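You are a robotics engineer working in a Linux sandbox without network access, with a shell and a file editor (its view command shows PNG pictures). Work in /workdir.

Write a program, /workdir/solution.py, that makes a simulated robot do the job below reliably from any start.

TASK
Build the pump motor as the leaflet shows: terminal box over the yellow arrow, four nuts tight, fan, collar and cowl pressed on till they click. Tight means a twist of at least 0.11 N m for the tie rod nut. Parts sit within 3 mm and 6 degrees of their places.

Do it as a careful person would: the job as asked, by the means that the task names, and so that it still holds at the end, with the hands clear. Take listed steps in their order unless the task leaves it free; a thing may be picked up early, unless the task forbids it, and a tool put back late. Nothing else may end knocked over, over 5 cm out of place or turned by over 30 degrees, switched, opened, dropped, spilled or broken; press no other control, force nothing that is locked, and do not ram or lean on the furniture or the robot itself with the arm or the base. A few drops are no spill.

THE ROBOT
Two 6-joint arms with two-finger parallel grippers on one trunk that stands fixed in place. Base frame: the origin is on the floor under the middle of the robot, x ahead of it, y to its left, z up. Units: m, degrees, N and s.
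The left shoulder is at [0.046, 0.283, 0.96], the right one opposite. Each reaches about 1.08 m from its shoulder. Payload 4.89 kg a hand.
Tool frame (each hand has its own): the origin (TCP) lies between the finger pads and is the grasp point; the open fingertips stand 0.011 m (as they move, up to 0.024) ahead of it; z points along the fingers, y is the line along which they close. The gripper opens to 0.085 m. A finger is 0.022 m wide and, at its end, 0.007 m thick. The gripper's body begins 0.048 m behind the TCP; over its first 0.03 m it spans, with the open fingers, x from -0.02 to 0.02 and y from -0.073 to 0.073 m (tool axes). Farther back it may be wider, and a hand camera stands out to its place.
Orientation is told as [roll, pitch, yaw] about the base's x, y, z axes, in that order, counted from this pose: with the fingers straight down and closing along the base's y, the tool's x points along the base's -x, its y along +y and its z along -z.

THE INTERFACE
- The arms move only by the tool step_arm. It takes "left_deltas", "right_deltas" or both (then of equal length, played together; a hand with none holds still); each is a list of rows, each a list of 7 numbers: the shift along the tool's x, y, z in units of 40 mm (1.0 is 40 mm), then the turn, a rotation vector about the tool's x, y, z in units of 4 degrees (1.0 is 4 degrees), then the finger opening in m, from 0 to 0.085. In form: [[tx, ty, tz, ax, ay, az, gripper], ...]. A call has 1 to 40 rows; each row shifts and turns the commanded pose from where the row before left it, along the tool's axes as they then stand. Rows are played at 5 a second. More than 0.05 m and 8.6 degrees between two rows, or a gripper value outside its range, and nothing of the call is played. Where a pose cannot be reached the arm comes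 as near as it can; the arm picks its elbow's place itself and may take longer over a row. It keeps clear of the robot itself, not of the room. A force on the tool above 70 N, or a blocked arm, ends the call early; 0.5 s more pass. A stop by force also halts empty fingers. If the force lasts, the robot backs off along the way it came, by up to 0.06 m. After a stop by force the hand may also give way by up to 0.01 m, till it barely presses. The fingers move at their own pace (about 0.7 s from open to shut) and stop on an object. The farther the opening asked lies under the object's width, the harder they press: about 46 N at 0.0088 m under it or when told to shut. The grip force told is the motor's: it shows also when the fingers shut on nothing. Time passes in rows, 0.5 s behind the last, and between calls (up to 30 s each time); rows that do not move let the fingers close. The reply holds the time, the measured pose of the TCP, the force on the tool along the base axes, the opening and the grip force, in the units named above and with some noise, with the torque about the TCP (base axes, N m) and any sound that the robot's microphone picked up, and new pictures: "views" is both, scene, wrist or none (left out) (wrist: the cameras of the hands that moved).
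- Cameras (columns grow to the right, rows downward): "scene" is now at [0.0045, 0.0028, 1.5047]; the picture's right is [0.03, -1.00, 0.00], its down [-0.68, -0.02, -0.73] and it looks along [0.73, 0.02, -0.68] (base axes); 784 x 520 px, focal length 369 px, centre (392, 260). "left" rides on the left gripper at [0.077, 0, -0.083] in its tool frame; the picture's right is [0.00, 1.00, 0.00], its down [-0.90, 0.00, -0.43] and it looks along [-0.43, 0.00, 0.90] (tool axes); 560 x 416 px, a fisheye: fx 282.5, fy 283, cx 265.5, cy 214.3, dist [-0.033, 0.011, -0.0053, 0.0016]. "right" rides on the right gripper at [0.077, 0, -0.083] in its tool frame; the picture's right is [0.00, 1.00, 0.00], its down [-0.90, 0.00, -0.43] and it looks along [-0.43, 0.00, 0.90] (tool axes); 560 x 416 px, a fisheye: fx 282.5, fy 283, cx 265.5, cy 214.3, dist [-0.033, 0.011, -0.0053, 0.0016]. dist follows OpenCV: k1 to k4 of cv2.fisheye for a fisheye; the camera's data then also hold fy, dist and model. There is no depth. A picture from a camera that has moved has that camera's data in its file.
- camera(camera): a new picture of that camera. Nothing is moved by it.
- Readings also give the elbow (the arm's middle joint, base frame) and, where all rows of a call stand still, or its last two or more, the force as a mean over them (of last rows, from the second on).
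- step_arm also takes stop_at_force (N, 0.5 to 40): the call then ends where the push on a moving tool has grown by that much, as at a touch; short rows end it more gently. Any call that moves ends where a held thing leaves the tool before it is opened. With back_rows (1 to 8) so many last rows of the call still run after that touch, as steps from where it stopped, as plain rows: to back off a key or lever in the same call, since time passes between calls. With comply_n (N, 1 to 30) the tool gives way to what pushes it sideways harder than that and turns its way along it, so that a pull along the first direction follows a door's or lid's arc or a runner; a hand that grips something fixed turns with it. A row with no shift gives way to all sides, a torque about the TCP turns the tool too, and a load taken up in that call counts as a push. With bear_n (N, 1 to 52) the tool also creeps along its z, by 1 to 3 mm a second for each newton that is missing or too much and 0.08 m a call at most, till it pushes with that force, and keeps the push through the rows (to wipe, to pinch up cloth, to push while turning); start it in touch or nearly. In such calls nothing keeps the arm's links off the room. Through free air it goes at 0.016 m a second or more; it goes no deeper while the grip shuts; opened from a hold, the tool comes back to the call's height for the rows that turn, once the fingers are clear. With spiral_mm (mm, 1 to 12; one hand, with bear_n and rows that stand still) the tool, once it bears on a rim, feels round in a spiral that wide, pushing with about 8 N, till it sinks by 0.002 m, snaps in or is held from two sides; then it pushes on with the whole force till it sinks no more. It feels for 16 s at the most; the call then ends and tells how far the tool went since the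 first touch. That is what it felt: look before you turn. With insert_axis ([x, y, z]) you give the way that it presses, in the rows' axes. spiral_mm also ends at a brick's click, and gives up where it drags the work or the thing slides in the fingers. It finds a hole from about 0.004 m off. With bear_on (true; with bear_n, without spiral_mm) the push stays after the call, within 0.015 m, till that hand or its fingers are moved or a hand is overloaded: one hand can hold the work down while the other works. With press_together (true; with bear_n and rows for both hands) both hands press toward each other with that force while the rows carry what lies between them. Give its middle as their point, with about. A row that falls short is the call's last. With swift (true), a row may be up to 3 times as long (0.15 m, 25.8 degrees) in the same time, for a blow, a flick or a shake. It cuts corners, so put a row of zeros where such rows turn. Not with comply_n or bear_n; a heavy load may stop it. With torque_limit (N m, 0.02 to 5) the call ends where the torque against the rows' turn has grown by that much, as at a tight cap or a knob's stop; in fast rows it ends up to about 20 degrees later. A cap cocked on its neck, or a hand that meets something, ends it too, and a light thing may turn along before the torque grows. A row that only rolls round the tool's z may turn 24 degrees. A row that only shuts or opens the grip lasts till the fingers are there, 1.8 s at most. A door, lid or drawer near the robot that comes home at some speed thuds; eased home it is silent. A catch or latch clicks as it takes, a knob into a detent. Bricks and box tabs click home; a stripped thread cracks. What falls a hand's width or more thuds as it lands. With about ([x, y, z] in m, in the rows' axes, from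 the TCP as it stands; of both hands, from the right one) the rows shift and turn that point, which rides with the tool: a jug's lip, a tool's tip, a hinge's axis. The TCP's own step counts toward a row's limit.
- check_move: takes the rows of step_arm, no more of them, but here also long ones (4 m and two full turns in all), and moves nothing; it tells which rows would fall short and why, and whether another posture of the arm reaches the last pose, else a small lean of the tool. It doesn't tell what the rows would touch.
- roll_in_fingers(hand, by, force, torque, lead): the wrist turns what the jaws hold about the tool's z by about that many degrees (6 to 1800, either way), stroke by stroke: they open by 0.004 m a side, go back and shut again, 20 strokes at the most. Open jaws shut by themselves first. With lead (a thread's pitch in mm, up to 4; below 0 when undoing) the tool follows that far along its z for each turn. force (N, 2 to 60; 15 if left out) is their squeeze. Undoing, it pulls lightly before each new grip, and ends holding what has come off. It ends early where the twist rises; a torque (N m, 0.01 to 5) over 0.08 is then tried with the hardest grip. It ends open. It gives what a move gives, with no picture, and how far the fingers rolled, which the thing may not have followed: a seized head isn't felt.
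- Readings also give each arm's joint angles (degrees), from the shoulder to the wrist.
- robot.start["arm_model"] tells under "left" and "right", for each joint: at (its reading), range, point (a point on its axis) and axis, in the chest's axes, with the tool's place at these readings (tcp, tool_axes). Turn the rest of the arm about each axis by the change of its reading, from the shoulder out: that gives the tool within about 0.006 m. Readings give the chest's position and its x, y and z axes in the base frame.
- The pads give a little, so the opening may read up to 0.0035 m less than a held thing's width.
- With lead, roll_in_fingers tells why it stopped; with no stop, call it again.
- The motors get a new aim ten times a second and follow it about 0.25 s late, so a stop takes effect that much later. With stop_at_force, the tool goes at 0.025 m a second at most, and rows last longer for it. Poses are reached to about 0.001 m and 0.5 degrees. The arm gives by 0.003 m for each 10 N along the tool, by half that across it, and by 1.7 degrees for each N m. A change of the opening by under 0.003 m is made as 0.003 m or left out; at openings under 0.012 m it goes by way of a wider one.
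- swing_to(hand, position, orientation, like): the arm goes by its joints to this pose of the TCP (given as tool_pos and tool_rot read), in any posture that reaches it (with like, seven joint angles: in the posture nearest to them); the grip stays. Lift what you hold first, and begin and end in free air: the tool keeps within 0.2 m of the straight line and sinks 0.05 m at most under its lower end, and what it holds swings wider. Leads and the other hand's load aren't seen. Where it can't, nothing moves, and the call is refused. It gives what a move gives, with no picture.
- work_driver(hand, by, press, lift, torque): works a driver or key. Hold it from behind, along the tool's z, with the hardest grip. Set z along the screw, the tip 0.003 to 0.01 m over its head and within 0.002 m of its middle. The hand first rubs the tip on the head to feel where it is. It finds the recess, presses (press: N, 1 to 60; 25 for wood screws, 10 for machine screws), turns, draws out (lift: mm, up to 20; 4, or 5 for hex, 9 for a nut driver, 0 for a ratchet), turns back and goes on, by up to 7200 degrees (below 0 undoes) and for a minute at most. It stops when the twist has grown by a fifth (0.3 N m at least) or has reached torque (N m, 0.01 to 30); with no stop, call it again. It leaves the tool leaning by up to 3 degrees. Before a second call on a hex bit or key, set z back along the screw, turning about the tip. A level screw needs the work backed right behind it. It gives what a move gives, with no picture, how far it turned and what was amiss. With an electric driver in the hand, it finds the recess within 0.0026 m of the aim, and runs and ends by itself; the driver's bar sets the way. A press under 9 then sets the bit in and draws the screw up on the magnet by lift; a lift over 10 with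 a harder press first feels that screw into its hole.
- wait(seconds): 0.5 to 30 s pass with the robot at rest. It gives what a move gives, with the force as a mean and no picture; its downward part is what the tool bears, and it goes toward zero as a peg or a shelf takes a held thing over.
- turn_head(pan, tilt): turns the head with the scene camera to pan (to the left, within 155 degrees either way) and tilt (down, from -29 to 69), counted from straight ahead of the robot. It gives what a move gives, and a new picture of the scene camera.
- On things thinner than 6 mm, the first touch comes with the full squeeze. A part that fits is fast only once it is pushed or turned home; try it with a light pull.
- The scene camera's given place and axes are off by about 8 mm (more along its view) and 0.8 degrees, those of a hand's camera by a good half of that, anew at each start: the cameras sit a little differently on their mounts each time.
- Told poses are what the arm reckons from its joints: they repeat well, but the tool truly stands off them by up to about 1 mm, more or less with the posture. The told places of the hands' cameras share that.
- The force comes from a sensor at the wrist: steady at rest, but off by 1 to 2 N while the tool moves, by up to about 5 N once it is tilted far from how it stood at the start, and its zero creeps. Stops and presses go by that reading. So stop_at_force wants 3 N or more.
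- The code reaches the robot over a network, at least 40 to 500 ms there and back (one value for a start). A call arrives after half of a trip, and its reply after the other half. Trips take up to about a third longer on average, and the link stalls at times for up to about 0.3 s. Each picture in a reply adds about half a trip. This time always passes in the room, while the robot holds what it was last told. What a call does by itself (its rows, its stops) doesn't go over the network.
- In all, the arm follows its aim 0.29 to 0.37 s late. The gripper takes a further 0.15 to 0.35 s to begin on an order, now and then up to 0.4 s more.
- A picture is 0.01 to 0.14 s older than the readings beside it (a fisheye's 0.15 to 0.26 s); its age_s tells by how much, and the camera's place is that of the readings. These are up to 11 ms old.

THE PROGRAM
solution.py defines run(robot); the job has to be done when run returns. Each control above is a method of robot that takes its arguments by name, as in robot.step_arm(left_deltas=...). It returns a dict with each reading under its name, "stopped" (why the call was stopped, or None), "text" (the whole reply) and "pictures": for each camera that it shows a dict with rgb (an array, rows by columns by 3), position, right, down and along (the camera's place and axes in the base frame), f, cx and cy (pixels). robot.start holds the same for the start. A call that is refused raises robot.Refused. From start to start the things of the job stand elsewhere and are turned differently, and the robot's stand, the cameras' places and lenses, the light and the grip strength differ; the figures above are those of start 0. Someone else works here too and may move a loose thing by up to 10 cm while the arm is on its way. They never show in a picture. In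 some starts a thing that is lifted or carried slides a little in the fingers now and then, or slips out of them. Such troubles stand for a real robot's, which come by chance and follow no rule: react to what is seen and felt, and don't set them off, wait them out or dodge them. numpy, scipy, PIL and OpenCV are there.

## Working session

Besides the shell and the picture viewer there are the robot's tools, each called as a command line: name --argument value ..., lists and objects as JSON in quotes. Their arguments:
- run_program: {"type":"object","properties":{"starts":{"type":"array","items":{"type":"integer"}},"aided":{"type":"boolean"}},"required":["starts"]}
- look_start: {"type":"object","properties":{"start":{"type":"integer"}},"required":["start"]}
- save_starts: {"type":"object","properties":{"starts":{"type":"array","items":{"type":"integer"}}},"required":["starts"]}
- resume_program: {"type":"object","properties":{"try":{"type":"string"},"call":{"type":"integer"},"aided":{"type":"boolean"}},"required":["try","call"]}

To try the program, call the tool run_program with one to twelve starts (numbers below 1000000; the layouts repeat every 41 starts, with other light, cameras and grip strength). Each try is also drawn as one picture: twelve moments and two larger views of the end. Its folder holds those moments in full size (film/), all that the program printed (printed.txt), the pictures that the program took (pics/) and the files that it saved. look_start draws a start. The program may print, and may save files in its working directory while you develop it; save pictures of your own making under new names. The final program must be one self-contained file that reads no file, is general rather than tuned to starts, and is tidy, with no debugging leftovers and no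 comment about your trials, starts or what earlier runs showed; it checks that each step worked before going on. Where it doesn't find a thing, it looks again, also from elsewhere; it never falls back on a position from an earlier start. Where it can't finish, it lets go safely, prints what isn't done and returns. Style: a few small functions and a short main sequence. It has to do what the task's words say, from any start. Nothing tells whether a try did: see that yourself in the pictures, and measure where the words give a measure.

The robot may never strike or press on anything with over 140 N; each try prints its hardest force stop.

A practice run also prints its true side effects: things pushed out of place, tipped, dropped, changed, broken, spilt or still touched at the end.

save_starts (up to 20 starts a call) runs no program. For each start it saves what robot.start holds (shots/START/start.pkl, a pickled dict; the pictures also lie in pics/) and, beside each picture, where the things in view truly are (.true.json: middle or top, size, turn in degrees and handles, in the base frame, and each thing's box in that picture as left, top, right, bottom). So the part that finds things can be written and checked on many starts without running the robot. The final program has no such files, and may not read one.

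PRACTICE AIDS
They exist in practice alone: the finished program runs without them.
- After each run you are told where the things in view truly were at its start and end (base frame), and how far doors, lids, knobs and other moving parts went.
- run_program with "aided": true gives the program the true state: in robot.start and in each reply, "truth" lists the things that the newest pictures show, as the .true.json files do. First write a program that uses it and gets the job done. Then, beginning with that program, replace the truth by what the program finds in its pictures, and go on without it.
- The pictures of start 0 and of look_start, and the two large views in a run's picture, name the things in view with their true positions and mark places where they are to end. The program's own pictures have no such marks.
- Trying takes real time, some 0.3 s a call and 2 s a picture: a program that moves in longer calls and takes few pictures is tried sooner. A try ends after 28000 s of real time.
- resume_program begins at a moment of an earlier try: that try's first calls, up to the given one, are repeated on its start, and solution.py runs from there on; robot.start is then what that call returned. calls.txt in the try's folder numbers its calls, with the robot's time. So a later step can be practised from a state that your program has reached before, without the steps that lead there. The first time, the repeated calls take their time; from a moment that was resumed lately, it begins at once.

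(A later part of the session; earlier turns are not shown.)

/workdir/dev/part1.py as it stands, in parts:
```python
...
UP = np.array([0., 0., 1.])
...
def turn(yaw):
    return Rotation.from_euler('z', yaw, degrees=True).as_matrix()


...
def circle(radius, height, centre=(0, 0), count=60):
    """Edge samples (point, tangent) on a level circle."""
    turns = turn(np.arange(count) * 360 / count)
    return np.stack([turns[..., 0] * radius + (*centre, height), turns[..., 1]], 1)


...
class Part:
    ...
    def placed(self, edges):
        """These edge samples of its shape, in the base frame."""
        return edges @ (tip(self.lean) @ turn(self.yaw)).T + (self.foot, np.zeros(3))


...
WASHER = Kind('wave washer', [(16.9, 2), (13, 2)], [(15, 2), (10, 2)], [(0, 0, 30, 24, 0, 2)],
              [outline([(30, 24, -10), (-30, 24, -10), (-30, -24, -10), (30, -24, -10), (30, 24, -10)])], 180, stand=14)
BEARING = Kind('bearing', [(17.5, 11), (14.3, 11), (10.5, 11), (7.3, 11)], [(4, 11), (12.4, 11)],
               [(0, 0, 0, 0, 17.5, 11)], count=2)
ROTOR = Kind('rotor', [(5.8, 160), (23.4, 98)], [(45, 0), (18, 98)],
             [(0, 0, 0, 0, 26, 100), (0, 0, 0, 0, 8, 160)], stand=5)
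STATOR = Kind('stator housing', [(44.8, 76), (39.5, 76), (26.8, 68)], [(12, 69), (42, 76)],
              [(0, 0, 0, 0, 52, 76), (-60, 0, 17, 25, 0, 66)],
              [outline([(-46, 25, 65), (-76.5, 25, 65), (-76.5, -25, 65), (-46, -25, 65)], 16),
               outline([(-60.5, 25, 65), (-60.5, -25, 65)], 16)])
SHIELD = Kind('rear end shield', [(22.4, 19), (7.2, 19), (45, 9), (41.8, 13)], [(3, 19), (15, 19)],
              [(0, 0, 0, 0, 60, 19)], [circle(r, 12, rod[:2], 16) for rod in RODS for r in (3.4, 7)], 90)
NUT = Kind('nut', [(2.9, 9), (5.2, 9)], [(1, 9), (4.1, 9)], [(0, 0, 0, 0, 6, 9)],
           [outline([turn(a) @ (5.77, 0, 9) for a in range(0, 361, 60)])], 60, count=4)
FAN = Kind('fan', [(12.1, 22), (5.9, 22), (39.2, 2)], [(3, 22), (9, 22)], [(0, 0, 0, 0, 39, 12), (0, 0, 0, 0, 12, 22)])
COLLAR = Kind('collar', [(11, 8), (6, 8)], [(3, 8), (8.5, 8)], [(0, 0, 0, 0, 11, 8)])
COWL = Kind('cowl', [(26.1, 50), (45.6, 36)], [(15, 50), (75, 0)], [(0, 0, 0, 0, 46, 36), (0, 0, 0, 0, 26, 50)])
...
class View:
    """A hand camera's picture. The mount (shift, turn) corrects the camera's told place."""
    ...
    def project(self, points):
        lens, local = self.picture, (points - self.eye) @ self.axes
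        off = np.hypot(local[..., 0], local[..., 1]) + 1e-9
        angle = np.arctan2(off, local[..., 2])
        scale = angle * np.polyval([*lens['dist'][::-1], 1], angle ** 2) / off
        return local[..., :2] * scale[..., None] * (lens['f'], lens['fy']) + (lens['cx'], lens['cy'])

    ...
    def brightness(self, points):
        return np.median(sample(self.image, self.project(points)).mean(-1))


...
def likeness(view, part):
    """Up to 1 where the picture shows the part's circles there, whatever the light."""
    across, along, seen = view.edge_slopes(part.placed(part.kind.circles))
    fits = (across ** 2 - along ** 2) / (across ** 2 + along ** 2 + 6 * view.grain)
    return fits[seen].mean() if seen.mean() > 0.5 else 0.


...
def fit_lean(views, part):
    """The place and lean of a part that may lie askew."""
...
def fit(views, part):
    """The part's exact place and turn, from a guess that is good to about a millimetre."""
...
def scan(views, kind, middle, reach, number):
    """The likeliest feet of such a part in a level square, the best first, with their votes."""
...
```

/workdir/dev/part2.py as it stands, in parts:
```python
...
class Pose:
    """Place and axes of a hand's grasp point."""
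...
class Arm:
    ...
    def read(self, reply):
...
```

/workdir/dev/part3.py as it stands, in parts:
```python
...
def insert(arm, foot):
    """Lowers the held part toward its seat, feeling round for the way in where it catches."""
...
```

run_program --starts '[15,5,2,7,8,9,10,11]' --aided true

```text
start 15: the program ran to its end; ended at 519 s after 270 calls; force stops 0; side effects: none; picture: runs/038_start15/film.png
truly, at the start (base frame, m): wave washer middle [0.73, 0.37, 0.755], turned -90.0 degrees; orange-sealed bearing middle [0.664, 0.218, 0.745], turned -106.0 degrees; orange-sealed bearing middle [0.688, 0.304, 0.745], turned -81.0 degrees; motor rotor middle [0.87, 0.24, 0.825], turned -90.0 degrees; upright stator housing middle [0.979, -0.053, 0.778], turned -125.0 degrees; rear end shield middle [0.943, 0.384, 0.749], turned -46.0 degrees; cooling fan middle [0.899, -0.376, 0.751], turned -103.0 degrees; fan collar middle [0.66, -0.224, 0.744], turned -74.0 degrees; fan cowl middle [0.989, -0.225, 0.765], turned -96.0 degrees
truly, at the end (base frame, m): orange-sealed bearing middle [0.664, 0.218, 0.745], turned -106.0 degrees; orange-sealed bearing middle [0.851, 0.04, 0.789], turned -72.0 degrees; motor rotor middle [0.851, 0.04, 0.838], turned -77.0 degrees; upright stator housing middle [0.979, -0.053, 0.778], turned -125.0 degrees; rear end shield middle [0.943, 0.384, 0.749], turned -46.0 degrees; tie rod nut middle [0.783, -0.172, 0.745], turned -100.0 degrees; tie rod nut middle [0.836, -0.081, 0.745], turned -101.0 degrees; tie rod nut middle [0.756, -0.108, 0.745], turned -31.0 degrees; tie rod nut middle [0.771, -0.282, 0.745], turned -53.0 degrees; cooling fan middle [0.899, -0.376, 0.751], turned -103.0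 degrees; fan collar middle [0.66, -0.224, 0.744], turned -74.0 degrees; fan cowl middle [0.989, -0.225, 0.765], turned -96.0 degrees
Not done: no stator housing could be picked up. Still to fit: stator housing, bearing, rear end shield, nut, nut, nut, nut, fan, collar, cowl

start 5: the program ran to its end; ended at 598 s after 296 calls; force stops 0; side effects: none; picture: runs/038_start5/film.png
truly, at the start (base frame, m): wave washer middle [0.73, 0.37, 0.755], turned -90.0 degrees; orange-sealed bearing middle [0.621, 0.15, 0.745], turned -79.0 degrees; orange-sealed bearing middle [0.807, 0.325, 0.745], turned -124.0 degrees; motor rotor middle [0.87, 0.24, 0.825], turned -90.0 degrees; upright stator housing middle [0.94, -0.078, 0.778], turned -131.0 degrees; rear end shield middle [0.932, 0.401, 0.749], turned -112.0 degrees; tie rod nut middle [0.642, -0.002, 0.745], turned -110.0 degrees; tie rod nut middle [0.788, -0.173, 0.745], turned -81.0 degrees; tie rod nut middle [0.794, -0.229, 0.745], turned -33.0 degrees; tie rod nut middle [0.825, -0.297, 0.745], turned -67.0 degrees; cooling fan middle [0.895, -0.282, 0.751], turned -102.0 degrees; fan collar middle [0.731, -0.252, 0.744], turned -127.0 degrees; fan cowl middle [1.02, -0.275, 0.765], turned -71.0 degrees; nut driver middle [0.722, 0.061, 0.755], turned -73.0 degrees
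truly, at the end (base frame, m): orange-sealed bearing middle [0.621, 0.15, 0.745], turned -79.0 degrees; orange-sealed bearing middle [0.85, 0.04, 0.789], turned -116.0 degrees; motor rotor middle [0.85, 0.04, 0.838], turned -73.0 degrees; upright stator housing middle [0.838, 0.037, 0.83], turned -75.0 degrees; rear end shield middle [0.932, 0.401, 0.749], turned -112.0 degrees; tie rod nut middle [0.642, -0.002, 0.745], turned -110.0 degrees; tie rod nut middle [0.788, -0.173, 0.745], turned -81.0 degrees; tie rod nut middle [0.794, -0.229, 0.745], turned -33.0 degrees; tie rod nut middle [0.825, -0.297, 0.745], turned -67.0 degrees; cooling fan middle [0.895, -0.282, 0.751], turned -102.0 degrees; fan collar middle [0.731, -0.252, 0.744], turned -127.0 degrees; fan cowl middle [1.02, -0.275, 0.765], turned -71.0 degrees; nut driver middle [0.722, 0.061, 0.755], turned -73.0 degrees
Looking again: the stator housing slipped out.
Not done: no stator housing could be picked up. Still to fit: stator housing, bearing, rear end shield, nut, nut, nut, nut, fan, collar, cowl

start 2: the program ran to its end; ended at 852 s after 502 calls; force stops 0; side effects: none; picture: runs/038_start2/film.png
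truly, at the start (base frame, m): wave washer middle [0.73, 0.37, 0.755], turned -90.0 degrees; orange-sealed bearing middle [0.675, 0.215, 0.745], turned -110.0 degrees; orange-sealed bearing middle [0.769, 0.287, 0.745], turned -70.0 degrees; motor rotor middle [0.87, 0.24, 0.825], turned -90.0 degrees; upright stator housing middle [0.966, -0.149, 0.778], turned -64.0 degrees; rear end shield middle [0.957, 0.348, 0.749], turned -99.0 degrees; tie rod nut middle [0.675, -0.08, 0.745], turned -107.0 degrees; tie rod nut middle [0.75, -0.153, 0.745], turned -59.0 degrees; cooling fan middle [0.818, -0.258, 0.751], turned -101.0 degrees; fan collar middle [0.627, -0.226, 0.744], turned -87.0 degrees; fan cowl middle [1.042, -0.313, 0.765], turned -72.0 degrees; nut driver middle [0.703, 0.062, 0.755], turned -71.0 degrees
truly, at the end (base frame, m): upright stator housing middle [0.838, 0.04, 0.83], turned -90.0 degrees; rear end shield middle [0.851, 0.04, 0.873], turned -90.0 degrees; tie rod nut middle [0.811, 0.079, 0.886], turned -26.0 degrees; fan cowl middle [0.851, 0.04, 0.898], turned -48.0 degrees; nut driver middle [0.703, 0.062, 0.755], turned -71.0 degrees
Looking again: the stator housing slipped out.
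Done: the motor is built.

start 7: the program ran to its end; ended at 549 s after 336 calls; force stops 0; side effects: none; picture: runs/038_start7/film.png
truly, at the start (base frame, m): wave washer middle [0.73, 0.37, 0.755], turned -90.0 degrees; orange-sealed bearing middle [0.749, 0.15, 0.745], turned -95.0 degrees; orange-sealed bearing middle [0.74, 0.278, 0.745], turned -54.0 degrees; motor rotor middle [0.87, 0.24, 0.825], turned -90.0 degrees; upright stator housing middle [0.91, -0.12, 0.778], turned -134.0 degrees; rear end shield middle [0.84, 0.427, 0.749], turned -77.0 degrees; cooling fan middle [0.877, -0.327, 0.751], turned -103.0 degrees; fan collar middle [0.684, -0.205, 0.744], turned -59.0 degrees; fan cowl middle [1.015, -0.298, 0.765], turned -115.0 degrees; nut driver middle [0.688, -0.008, 0.755], turned -86.0 degrees
truly, at the end (base frame, m): orange-sealed bearing middle [0.749, 0.15, 0.745], turned -95.0 degrees; orange-sealed bearing middle [0.85, 0.04, 0.789], turned -38.0 degrees; motor rotor middle [0.851, 0.039, 0.838], turned -77.0 degrees; upright stator housing middle [0.877, -0.075, 0.783], turned -106.0 degrees; rear end shield middle [0.84, 0.427, 0.749], turned -77.0 degrees; tie rod nut middle [0.783, -0.184, 0.745], turned -117.0 degrees; tie rod nut middle [0.772, -0.107, 0.745], turned -47.0 degrees; tie rod nut middle [0.794, -0.147, 0.745], turned -70.0 degrees; tie rod nut middle [0.673, -0.255, 0.745], turned -11.0 degrees; cooling fan middle [0.877, -0.327, 0.751], turned -103.0 degrees; fan collar middle [0.684, -0.205, 0.744], turned -59.0 degrees; fan cowl middle [1.015, -0.298, 0.765], turned -115.0 degrees
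Looking again: the bearing slipped out.
Looking again: the stator housing slipped out.
Not done: no stator housing could be picked up. Still to fit: stator housing, bearing, rear end shield, nut, nut, nut, nut, fan, collar, cowl

start 8: the program ran to its end; ended at 935 s after 576 calls; force stops 0; side effects: none; picture: runs/038_start8/film.png
truly, at the start (base frame, m): wave washer middle [0.73, 0.37, 0.755], turned -90.0 degrees; orange-sealed bearing middle [0.741, 0.211, 0.745], turned -100.0 degrees; orange-sealed bearing middle [0.76, 0.303, 0.745], turned -97.0 degrees; motor rotor middle [0.87, 0.24, 0.825], turned -90.0 degrees; upright stator housing middle [0.931, -0.125, 0.778], turned -66.0 degrees; rear end shield middle [0.855, 0.395, 0.749], turned -78.0 degrees; tie rod nut middle [0.689, -0.123, 0.745], turned -122.0 degrees; tie rod nut middle [0.731, -0.127, 0.745], turned -94.0 degrees; tie rod nut middle [0.715, -0.171, 0.745], turned -89.0 degrees; tie rod nut middle [0.782, -0.108, 0.745], turned -62.0 degrees; cooling fan middle [0.852, -0.281, 0.751], turned -68.0 degrees; fan collar middle [0.731, -0.242, 0.744], turned -91.0 degrees; fan cowl middle [1.002, -0.269, 0.765], turned -88.0 degrees
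truly, at the end (base frame, m): upright stator housing middle [0.838, 0.04, 0.83], turned -91.0 degrees; rear end shield middle [0.851, 0.04, 0.873], turned -90.0 degrees; tie rod nut middle [0.811, 0.079, 0.886], turned -86.0 degrees; fan cowl middle [0.851, 0.04, 0.898], turned -67.0 degrees
Done: the motor is built.

start 9: the program ran to its end; ended at 762 s after 472 calls; force stops 0; side effects: none; picture: runs/038_start9/film.png
truly, at the start (base frame, m): wave washer middle [0.73, 0.37, 0.755], turned -90.0 degrees; orange-sealed bearing middle [0.789, 0.213, 0.745], turned -71.0 degrees; orange-sealed bearing middle [0.693, 0.293, 0.745], turned -55.0 degrees; motor rotor middle [0.87, 0.24, 0.825], turned -90.0 degrees; upright stator housing middle [0.934, -0.138, 0.778], turned -107.0 degrees; rear end shield middle [0.96, 0.357, 0.749], turned -106.0 degrees; tie rod nut middle [0.677, -0.117, 0.745], turned -76.0 degrees; tie rod nut middle [0.681, -0.18, 0.745], turned -58.0 degrees; tie rod nut middle [0.781, -0.279, 0.745], turned -15.0 degrees; cooling fan middle [0.86, -0.309, 0.751], turned -105.0 degrees; fan collar middle [0.736, -0.358, 0.744], turned -115.0 degrees; fan cowl middle [1.014, -0.288, 0.765], turned -121.0 degrees; nut driver middle [0.717, 0.052, 0.755], turned -102.0 degrees
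truly, at the end (base frame, m): upright stator housing middle [0.838, 0.04, 0.83], turned -90.0 degrees; rear end shield middle [0.851, 0.04, 0.873], turned -90.0 degrees; tie rod nut middle [0.811, 0.001, 0.886], turned -31.0 degrees; tie rod nut middle [0.811, 0.079, 0.886], turned 34.0 degrees; fan cowl middle [0.851, 0.04, 0.898], turned -99.0 degrees; nut driver middle [0.717, 0.052, 0.755], turned -102.0 degrees
Done: the motor is built.

start 10: the program ran to its end; ended at 846 s after 415 calls; force stops 0; side effects: none; picture: runs/038_start10/film.png
truly, at the start (base frame, m): wave washer middle [0.73, 0.37, 0.755], turned -90.0 degrees; orange-sealed bearing middle [0.729, 0.094, 0.745], turned -100.0 degrees; orange-sealed bearing middle [0.705, 0.203, 0.745], turned -101.0 degrees; motor rotor middle [0.87, 0.24, 0.825], turned -90.0 degrees; upright stator housing middle [0.937, -0.169, 0.778], turned -94.0 degrees; rear end shield middle [0.922, 0.422, 0.749], turned -67.0 degrees; cooling fan middle [0.859, -0.309, 0.751], turned -78.0 degrees; fan collar middle [0.621, -0.201, 0.744], turned -104.0 degrees; fan cowl middle [1.007, -0.31, 0.765], turned -83.0 degrees; nut driver middle [0.653, 0.041, 0.755], turned -83.0 degrees
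truly, at the end (base frame, m): upright stator housing middle [0.838, 0.04, 0.83], turned -90.0 degrees; rear end shield middle [0.851, 0.04, 0.873], turned -90.0 degrees; tie rod nut middle [0.811, 0.079, 0.886], turned -146.0 degrees; fan cowl middle [0.851, 0.04, 0.898], turned -59.0 degrees; nut driver middle [0.653, 0.041, 0.755], turned -83.0 degrees
Done: the motor is built.

start 11: the program ran to its end; ended at 843 s after 466 calls; force stops 0; side effects: none; picture: runs/038_start11/film.png
truly, at the start (base frame, m): wave washer middle [0.73, 0.37, 0.755], turned -90.0 degrees; orange-sealed bearing middle [0.644, 0.192, 0.745], turned -117.0 degrees; orange-sealed bearing middle [0.803, 0.272, 0.745], turned -118.0 degrees; motor rotor middle [0.87, 0.24, 0.825], turned -90.0 degrees; upright stator housing middle [0.978, -0.142, 0.778], turned -62.0 degrees; rear end shield middle [0.958, 0.347, 0.749], turned -113.0 degrees; tie rod nut middle [0.694, -0.178, 0.745], turned -76.0 degrees; tie rod nut middle [0.81, -0.196, 0.745], turned -32.0 degrees; tie rod nut middle [0.788, -0.307, 0.745], turned -26.0 degrees; cooling fan middle [0.868, -0.341, 0.751], turned -93.0 degrees; fan collar middle [0.772, -0.383, 0.744], turned -87.0 degrees; fan cowl middle [0.996, -0.316, 0.765], turned -87.0 degrees; nut driver middle [0.681, -0.006, 0.755], turned -91.0 degrees
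truly, at the end (base frame, m): upright stator housing middle [0.838, 0.04, 0.83], turned -90.0 degrees; rear end shield middle [0.851, 0.04, 0.873], turned -90.0 degrees; tie rod nut middle [0.811, 0.079, 0.886], turned -26.0 degrees; fan cowl middle [0.852, 0.041, 0.899], turned -64.0 degrees
Done: the motor is built.
```

```bash
cd /workdir; for s in 15 5 2 7 8 9 10 11; do echo == $s; grep -E "touch|MOVED|STOP|SLIP|miss|fallen|gripped.*stator|SHORT" runs/038_start$s/notes.txt | grep -v -E "STOP.*row 5 .left" | cut -c1-190 | sed -E "s/stopped in row//; s/the commanded pose is now the measured one//" | head -14; done
```

```text
== 15
163 307 miss (array([986., -60., 740.]), -35)   w53.2 F(-0 0 -2)
186 351 miss (array([986., -60., 740.]), -36)   w53.2 F(-0 -0 -1)
209 395 miss (array([988., -60., 738.]), -36)   w53.2 F(-0 -0 -1)
232 439 miss (array([988., -60., 739.]), -36)   w53.2 F(-1 -0 -1)
255 485 miss (array([988., -60., 739.]), -36)   w53.2 F(-0 -0 -1)
== 5
167 336 gripped tilt 15 stator true (949 -86 740) d (-0.1 2.2 -0.6) y-131 t0  w40.5 F(1 -1 5)
170 344   MOVED stator (1.6 1.5 0.4) t7 at (785 37 1016) ['insert', 'carry', 'cruise', 'move', 'glide']
173 352   MOVED stator (1.8 -0.6 -1.3) t8 at (786 37 976) ['mount', 'bring', 'insert', 'move', 'glide']
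178 360   MOVED stator (2.4 0.2 -0.1) t10 at (784 38 972) ['mount', 'bring', 'insert', 'feel', 'glide']
205 402   MOVED stator (2.5 -0.6 -0.2) t12 at (784 39 971) ['mount', 'bring', 'insert', 'feel', 'glide']
208 407   MOVED stator (-0.1 2.0 16.9) t31 at (783 39 986) ['mount', 'bring', 'insert', 'feel', 'glide']
208 407 SLIP stator true (849 35 847) d (0.9 -6.9 -54.3) y-86 t31  w21.3 F(-5 4 1)
230 451 fallen [ 0.3  0.9 -2.2] y14.8 lean [-0.  -0.1] like [0.72, 0.73, 0.67] rec [False, False, False]   w85.2 F(1 0 -1)
230 451 miss None   w85.2 F(1 0 -1)
243 472 miss None   w85.2 F(0 1 -0)
256 500 miss None   w85.2 F(1 1 1)
269 529 miss None   w85.2 F(0 1 1)
282 557 miss None   w85.2 F(1 0 0)
== 2
96 165 miss (array([768., 287., 739.]), -11)   w47.4 F(0 0 1)
190 328 gripped tilt 0 stator true (976 -144 740) d (-0.7 -0.6 -0.9) y-65 t0  w40.7 F(-0 2 4)
191 330   STOP  5 (right hand): the held thing left the tool; 
191 330 SLIP stator true (973 -146 740) d (-2.9 -2.2 -18.9) y-65 t0  w20.4 F(-1 1 1)
217 378 gripped tilt 0 stator true (974 -146 740) d (-1.4 -0.5 -0.7) y-66 t0  w40.7 F(0 2 4)
== 7
101 163   STOP  8 (left hand): the held thing left the tool; 
101 163   MOVED bearin (0.4 -0.1 143.2) t0 at (739 277 906) ['carry', 'cruise', 'rise', 'move', 'glide']
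101 163 SLIP bearin true (740 278 740) d (0.7 0.6 -140.2) y-53 t0  w0.0 F(0 0 -1)
194 310 gripped tilt 0 stator true (918 -128 740) d (-0.0 1.1 -0.7) y-134 t0  w40.9 F(2 -3 4)
197 317   STOP  6 (right hand): the held thing left the tool; 
197 317   MOVED stator (43.8 37.9 184.7) t6 at (821 -11 1016) ['insert', 'carry', 'cruise', 'move', 'glide']
197 317 SLIP stator true (888 -78 738) d (6.6 -47.2 -194.4) y-107 t6  w20.4 F(0 -1 0)
221 357 touch 5.0   w52.9 F(0 -1 1)
221 357 miss (array([890., -81., 740.]), -21)   w52.9 F(0 -1 1)
246 398 touch 4.8   w52.9 F(0 -1 2)
246 398 miss (array([889., -81., 741.]), -21)   w52.9 F(0 -1 2)
271 438 touch 5.0   w53.2 F(0 -1 2)
271 438 miss (array([889., -82., 741.]), -20)   w53.2 F(0 -1 2)
296 479 touch 4.4   w53.2 F(1 -1 1)
== 8
167 266 gripped tilt 0 stator true (942 -120 740) d (-0.7 -0.4 -0.7) y-66 t0  w40.8 F(1 -0 4)
480 784 miss (array([ 852., -280.,  740.]), 10)   w32.0 F(0 -1 2)
== 9
163 269 miss (array([ 945., -141.,  739.]), -17)   w53.2 F(-0 1 0)
189 313 gripped tilt 0 stator true (926 -227 740) d (-1.0 1.2 -0.4) y-105 t0  w40.9 F(2 0 2)
== 10
166 328 gripped tilt 0 stator true (948 -170 740) d (-1.6 1.7 0.1) y-95 t0  w40.7 F(1 -0 3)
== 11
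167 313 gripped tilt 0 stator true (988 -138 740) d (-1.5 -0.4 -0.4) y-63 t0  w40.8 F(3 2 2)
```

```bash
cd /workdir; cat > dev/lv.py <<'E'
import sys, pickle; sys.path.insert(0,'/workdir')
exec(open('/workdir/dev/part1.py').read()+open('/workdir/dev/part2.py').read()+open('/workdir/dev/part3.py').read())
np.set_printoptions(precision=2,suppress=True,linewidth=200)
def load(run): return pickle.load(open(f'/workdir/runs/{run}/log.pkl','rb'))
def view(e): s=e['state']; return View(e['pic'],Pose(s['at'],s['axes']),s['w'],s['mount'])
def draw(v,part=None):
    im=v.picture['rgb'].copy()
    if part is not None:
        for u in v.project(part.placed(part.kind.edges)[:,0]):
            if 0<=u[0]<559 and 0<=u[1]<415: im[int(u[1]+.5),int(u[0]+.5)]=(255,0,255)
    return im
def sheet(ims,cols=3,name='/workdir/dev/v.png'):
    while len(ims)%cols: ims.append(np.zeros_like(ims[0]))
    cv2.imwrite(name,np.vstack([np.hstack(ims[i:i+cols]) for i in range(0,len(ims),cols)])[...,::-1])
E
cat > dev/t.py <<'E'
from lv import *
ims=[]
L=load('038_start15'); es=[e for e in L if 'inspect' in e['where'] and e['side']=='right'][:2]
for e in es:
    v=view(e); p=Part(STATOR,np.array([988,-60,740.]),-35); p=fit([v],p); print(e['n'],likeness(v,p),p.foot); ims.append(draw(v,p))
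L=load('038_start7'); es=[e for e in L if 'inspect' in e['where'] and e['side']=='right'][2:4]
vs=[view(e) for e in es]; p=fit(vs,Part(STATOR,np.array([890,-81,740.]))); q=fit(vs,fit_lean(vs,p)); print(p,[likeness(v,p) for v in vs],q.foot,q.yaw,q.lean,[likeness(v,q) for v in vs]) if 0 else print(p.foot,p.yaw,[likeness(v,p) for v in vs],q.foot,q.yaw,q.lean,[likeness(v,q) for v in vs])
ims.append(draw(vs[1],q))
L=load('038_start5'); es=[e for e in L if 'find_fallen' in e['where']]
for e in es:
    v=view(e); p=Part(STATOR,np.array([850,40.5,790.]),14.8); print([v.brightness(p.placed(circle(*b))[:,0]) for b in STATOR.shade]); ims.append(draw(v,p))
sheet(ims)
E
cd dev; python t.py
```

```text
160 0.7774349773969274 [989.11 -58.4  736.17]
163 0.46166768881316517 [993.3  -58.01 738.59]
[889.73 -81.64 740.7 ] -20.71141496519658 [np.float64(0.7650769322244965), np.float64(0.7552293687364463)] [890.82 -75.54 742.38] -16.437779952678852 [ 4.89 -1.2 ] [np.float64(0.8843388463113648), np.float64(0.8508082281620086)]
[np.float32(12.034906), np.float32(12.81819)]
[np.float32(12.496258), np.float32(13.48297)]
[np.float32(13.000172), np.float32(13.540768)]
```

View /workdir/dev/v.png

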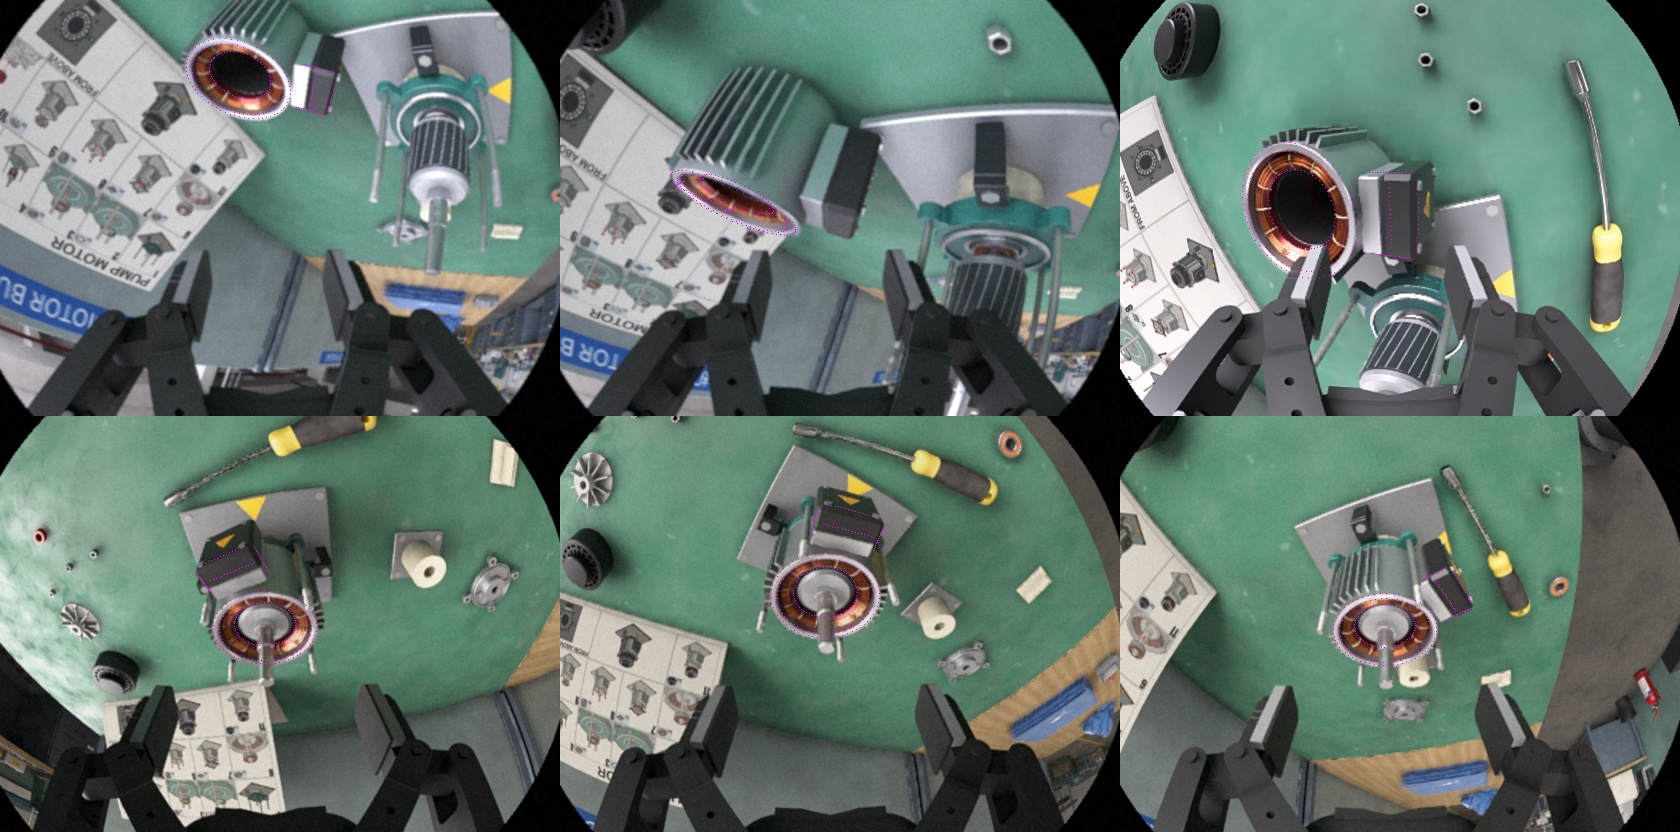

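```bash
cd /workdir/dev; cat > t.py <<'E'
from lv import *
import collections, time
NAMES = {'wave washer':WASHER,'orange-sealed bearing':BEARING,'motor rotor':ROTOR,'rear end shield':SHIELD,'upright stator housing':STATOR,'tie rod nut':NUT,'cooling fan':FAN,'fan collar':COLLAR,'fan cowl':COWL}
R=collections.defaultdict(list); T=[]
for s in (2,8,9,10,11):
    L=[e for e in load(f'038_start{s}') if 'inspect' in e['where']]
    for a,b in zip(L,L[1:]):
        if b['n']-a['n']>3: continue
        st=b['state']; aim=st['at']+st['axes'][:,2]*65
        o=min((o for o in b['truth'] if o['name'] in NAMES),key=lambda o:np.linalg.norm(np.r_[o['centre'][:2],o['foot_top_z'][1]]*1000-aim))
        k=NAMES[o['name']]; f=np.r_[o['centre'][:2],o['foot_top_z'][0]]*1000
        if k is STATOR: f=f+turn(o['yaw']+90)[:,0]*11.5
        vs=[view(a),view(b)]; p=fit(vs,Part(k,scan(vs[1:],k,f,8,1)[0][0])); t=time.process_time(); q=fit(vs,fit_lean(vs,p)); T.append(time.process_time()-t)
        l=[np.mean([likeness(v,x) for v in vs]) for x in (p,q)]
        R[k.name].append('%.2f%+.2f/%d'%(l[0],l[1]-l[0],np.hypot(*q.lean)))
for k,v in R.items(): print(k,*v)
print(np.mean(T),max(T))
E
python t.py
```

```text
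wave washer 0.92-0.00/0 0.96-0.00/1 0.94+0.00/1 0.96-0.00/2 0.90-0.00/1
bearing 0.01+0.00/1 0.95+0.00/1 0.96+0.00/0 0.96+0.00/0 0.97+0.00/0 0.96+0.00/1 0.95+0.00/0 0.96+0.00/0 0.94+0.00/0 0.96-0.00/1 0.96-0.00/1
rotor 0.77+0.01/0 0.84+0.00/0 0.73+0.00/0 0.85+0.00/0 0.79+0.02/0
stator housing 0.84+0.00/0 0.86+0.01/1 0.82+0.01/0 0.42-0.00/0 0.86+0.00/0 0.87+0.01/0 0.86-0.00/0
rear end shield 0.91+0.01/0 0.89+0.00/0 0.89+0.01/0 0.85+0.01/1 0.92+0.00/0
nut 0.83+0.04/5 0.83+0.04/5 0.87+0.03/4 0.82+0.03/4 0.83+0.06/6 0.83+0.05/6 0.84+0.05/6 0.80+0.06/6 0.83+0.05/5 0.86+0.03/4 0.83+0.04/5 0.79+0.06/7 0.77+0.04/4 0.77+0.03/3 0.87+0.03/4 0.90+0.02/3 0.88+0.03/4 0.84+0.02/4 0.79+0.04/5 0.77+0.07/6 0.80+0.05/5 0.83+0.03/4
fan 0.82-0.00/0 0.83+0.00/0 0.79-0.00/0 0.82+0.00/0 0.83+0.00/0 0.84-0.01/0
collar 0.92+0.00/0 0.93+0.00/2 0.92-0.00/0 0.95+0.00/0 0.92+0.01/1
cowl 0.84+0.00/0 0.87+0.01/0 0.85+0.00/0 0.84+0.00/0 0.86+0.00/0
0.30997573122535216 0.49224949300000276
```

```bash
cd /workdir/dev; cat > t.py <<'E'
from lv import *
cases=[]
for s in (2,8,9,10,11):
    L=[e for e in load(f'038_start{s}') if 'inspect' in e['where']]
    for a,b in zip(L,L[1:]):
        if b['n']-a['n']>3: continue
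        st=b['state']; aim=st['at']+st['axes'][:,2]*65
        o=min(b['truth'],key=lambda o:np.linalg.norm(np.r_[o['centre'][:2],o['foot_top_z'][1]]*1000-aim))
        if o['name']!='tie rod nut': continue
        f=np.r_[o['centre'][:2],o['foot_top_z'][0]]*1000
        vs=[view(a),view(b)]; cases.append((vs,f,fit(vs,Part(NUT,scan(vs[1:],NUT,f,8,1)[0][0])),st))
ims=[]
for vs,f,p,st in cases[::3][:8]:
    v=vs[1]; c=v.project(p.foot+UP*6).astype(int); Z=9
    im=cv2.resize(v.picture['rgb'][c[1]-20:c[1]+20,c[0]-20:c[0]+20],None,fx=Z,fy=Z,interpolation=cv2.INTER_CUBIC)
    for u in v.project(p.placed(NUT.edges)[::2,0]): cv2.circle(im,tuple(((u-(c-20)+.5)*Z).astype(int).tolist()),1,(255,0,255),-1)
    ims.append(im)
sheet(ims,4)
pickle.dump([(f,p.foot,p.yaw) for vs,f,p,st in cases],open('/tmp/n.pkl','wb'))
E=np.array([(p.foot-f)@turn(np.degrees(np.arctan2(st['axes'][1,2],st['axes'][0,2]))) for vs,f,p,st in cases]); print(E.mean(0),E.std(0))
E
python t.py
```

```text
[ 0.01 -0.13 -0.39] [0.54 0.58 0.3 ]
```

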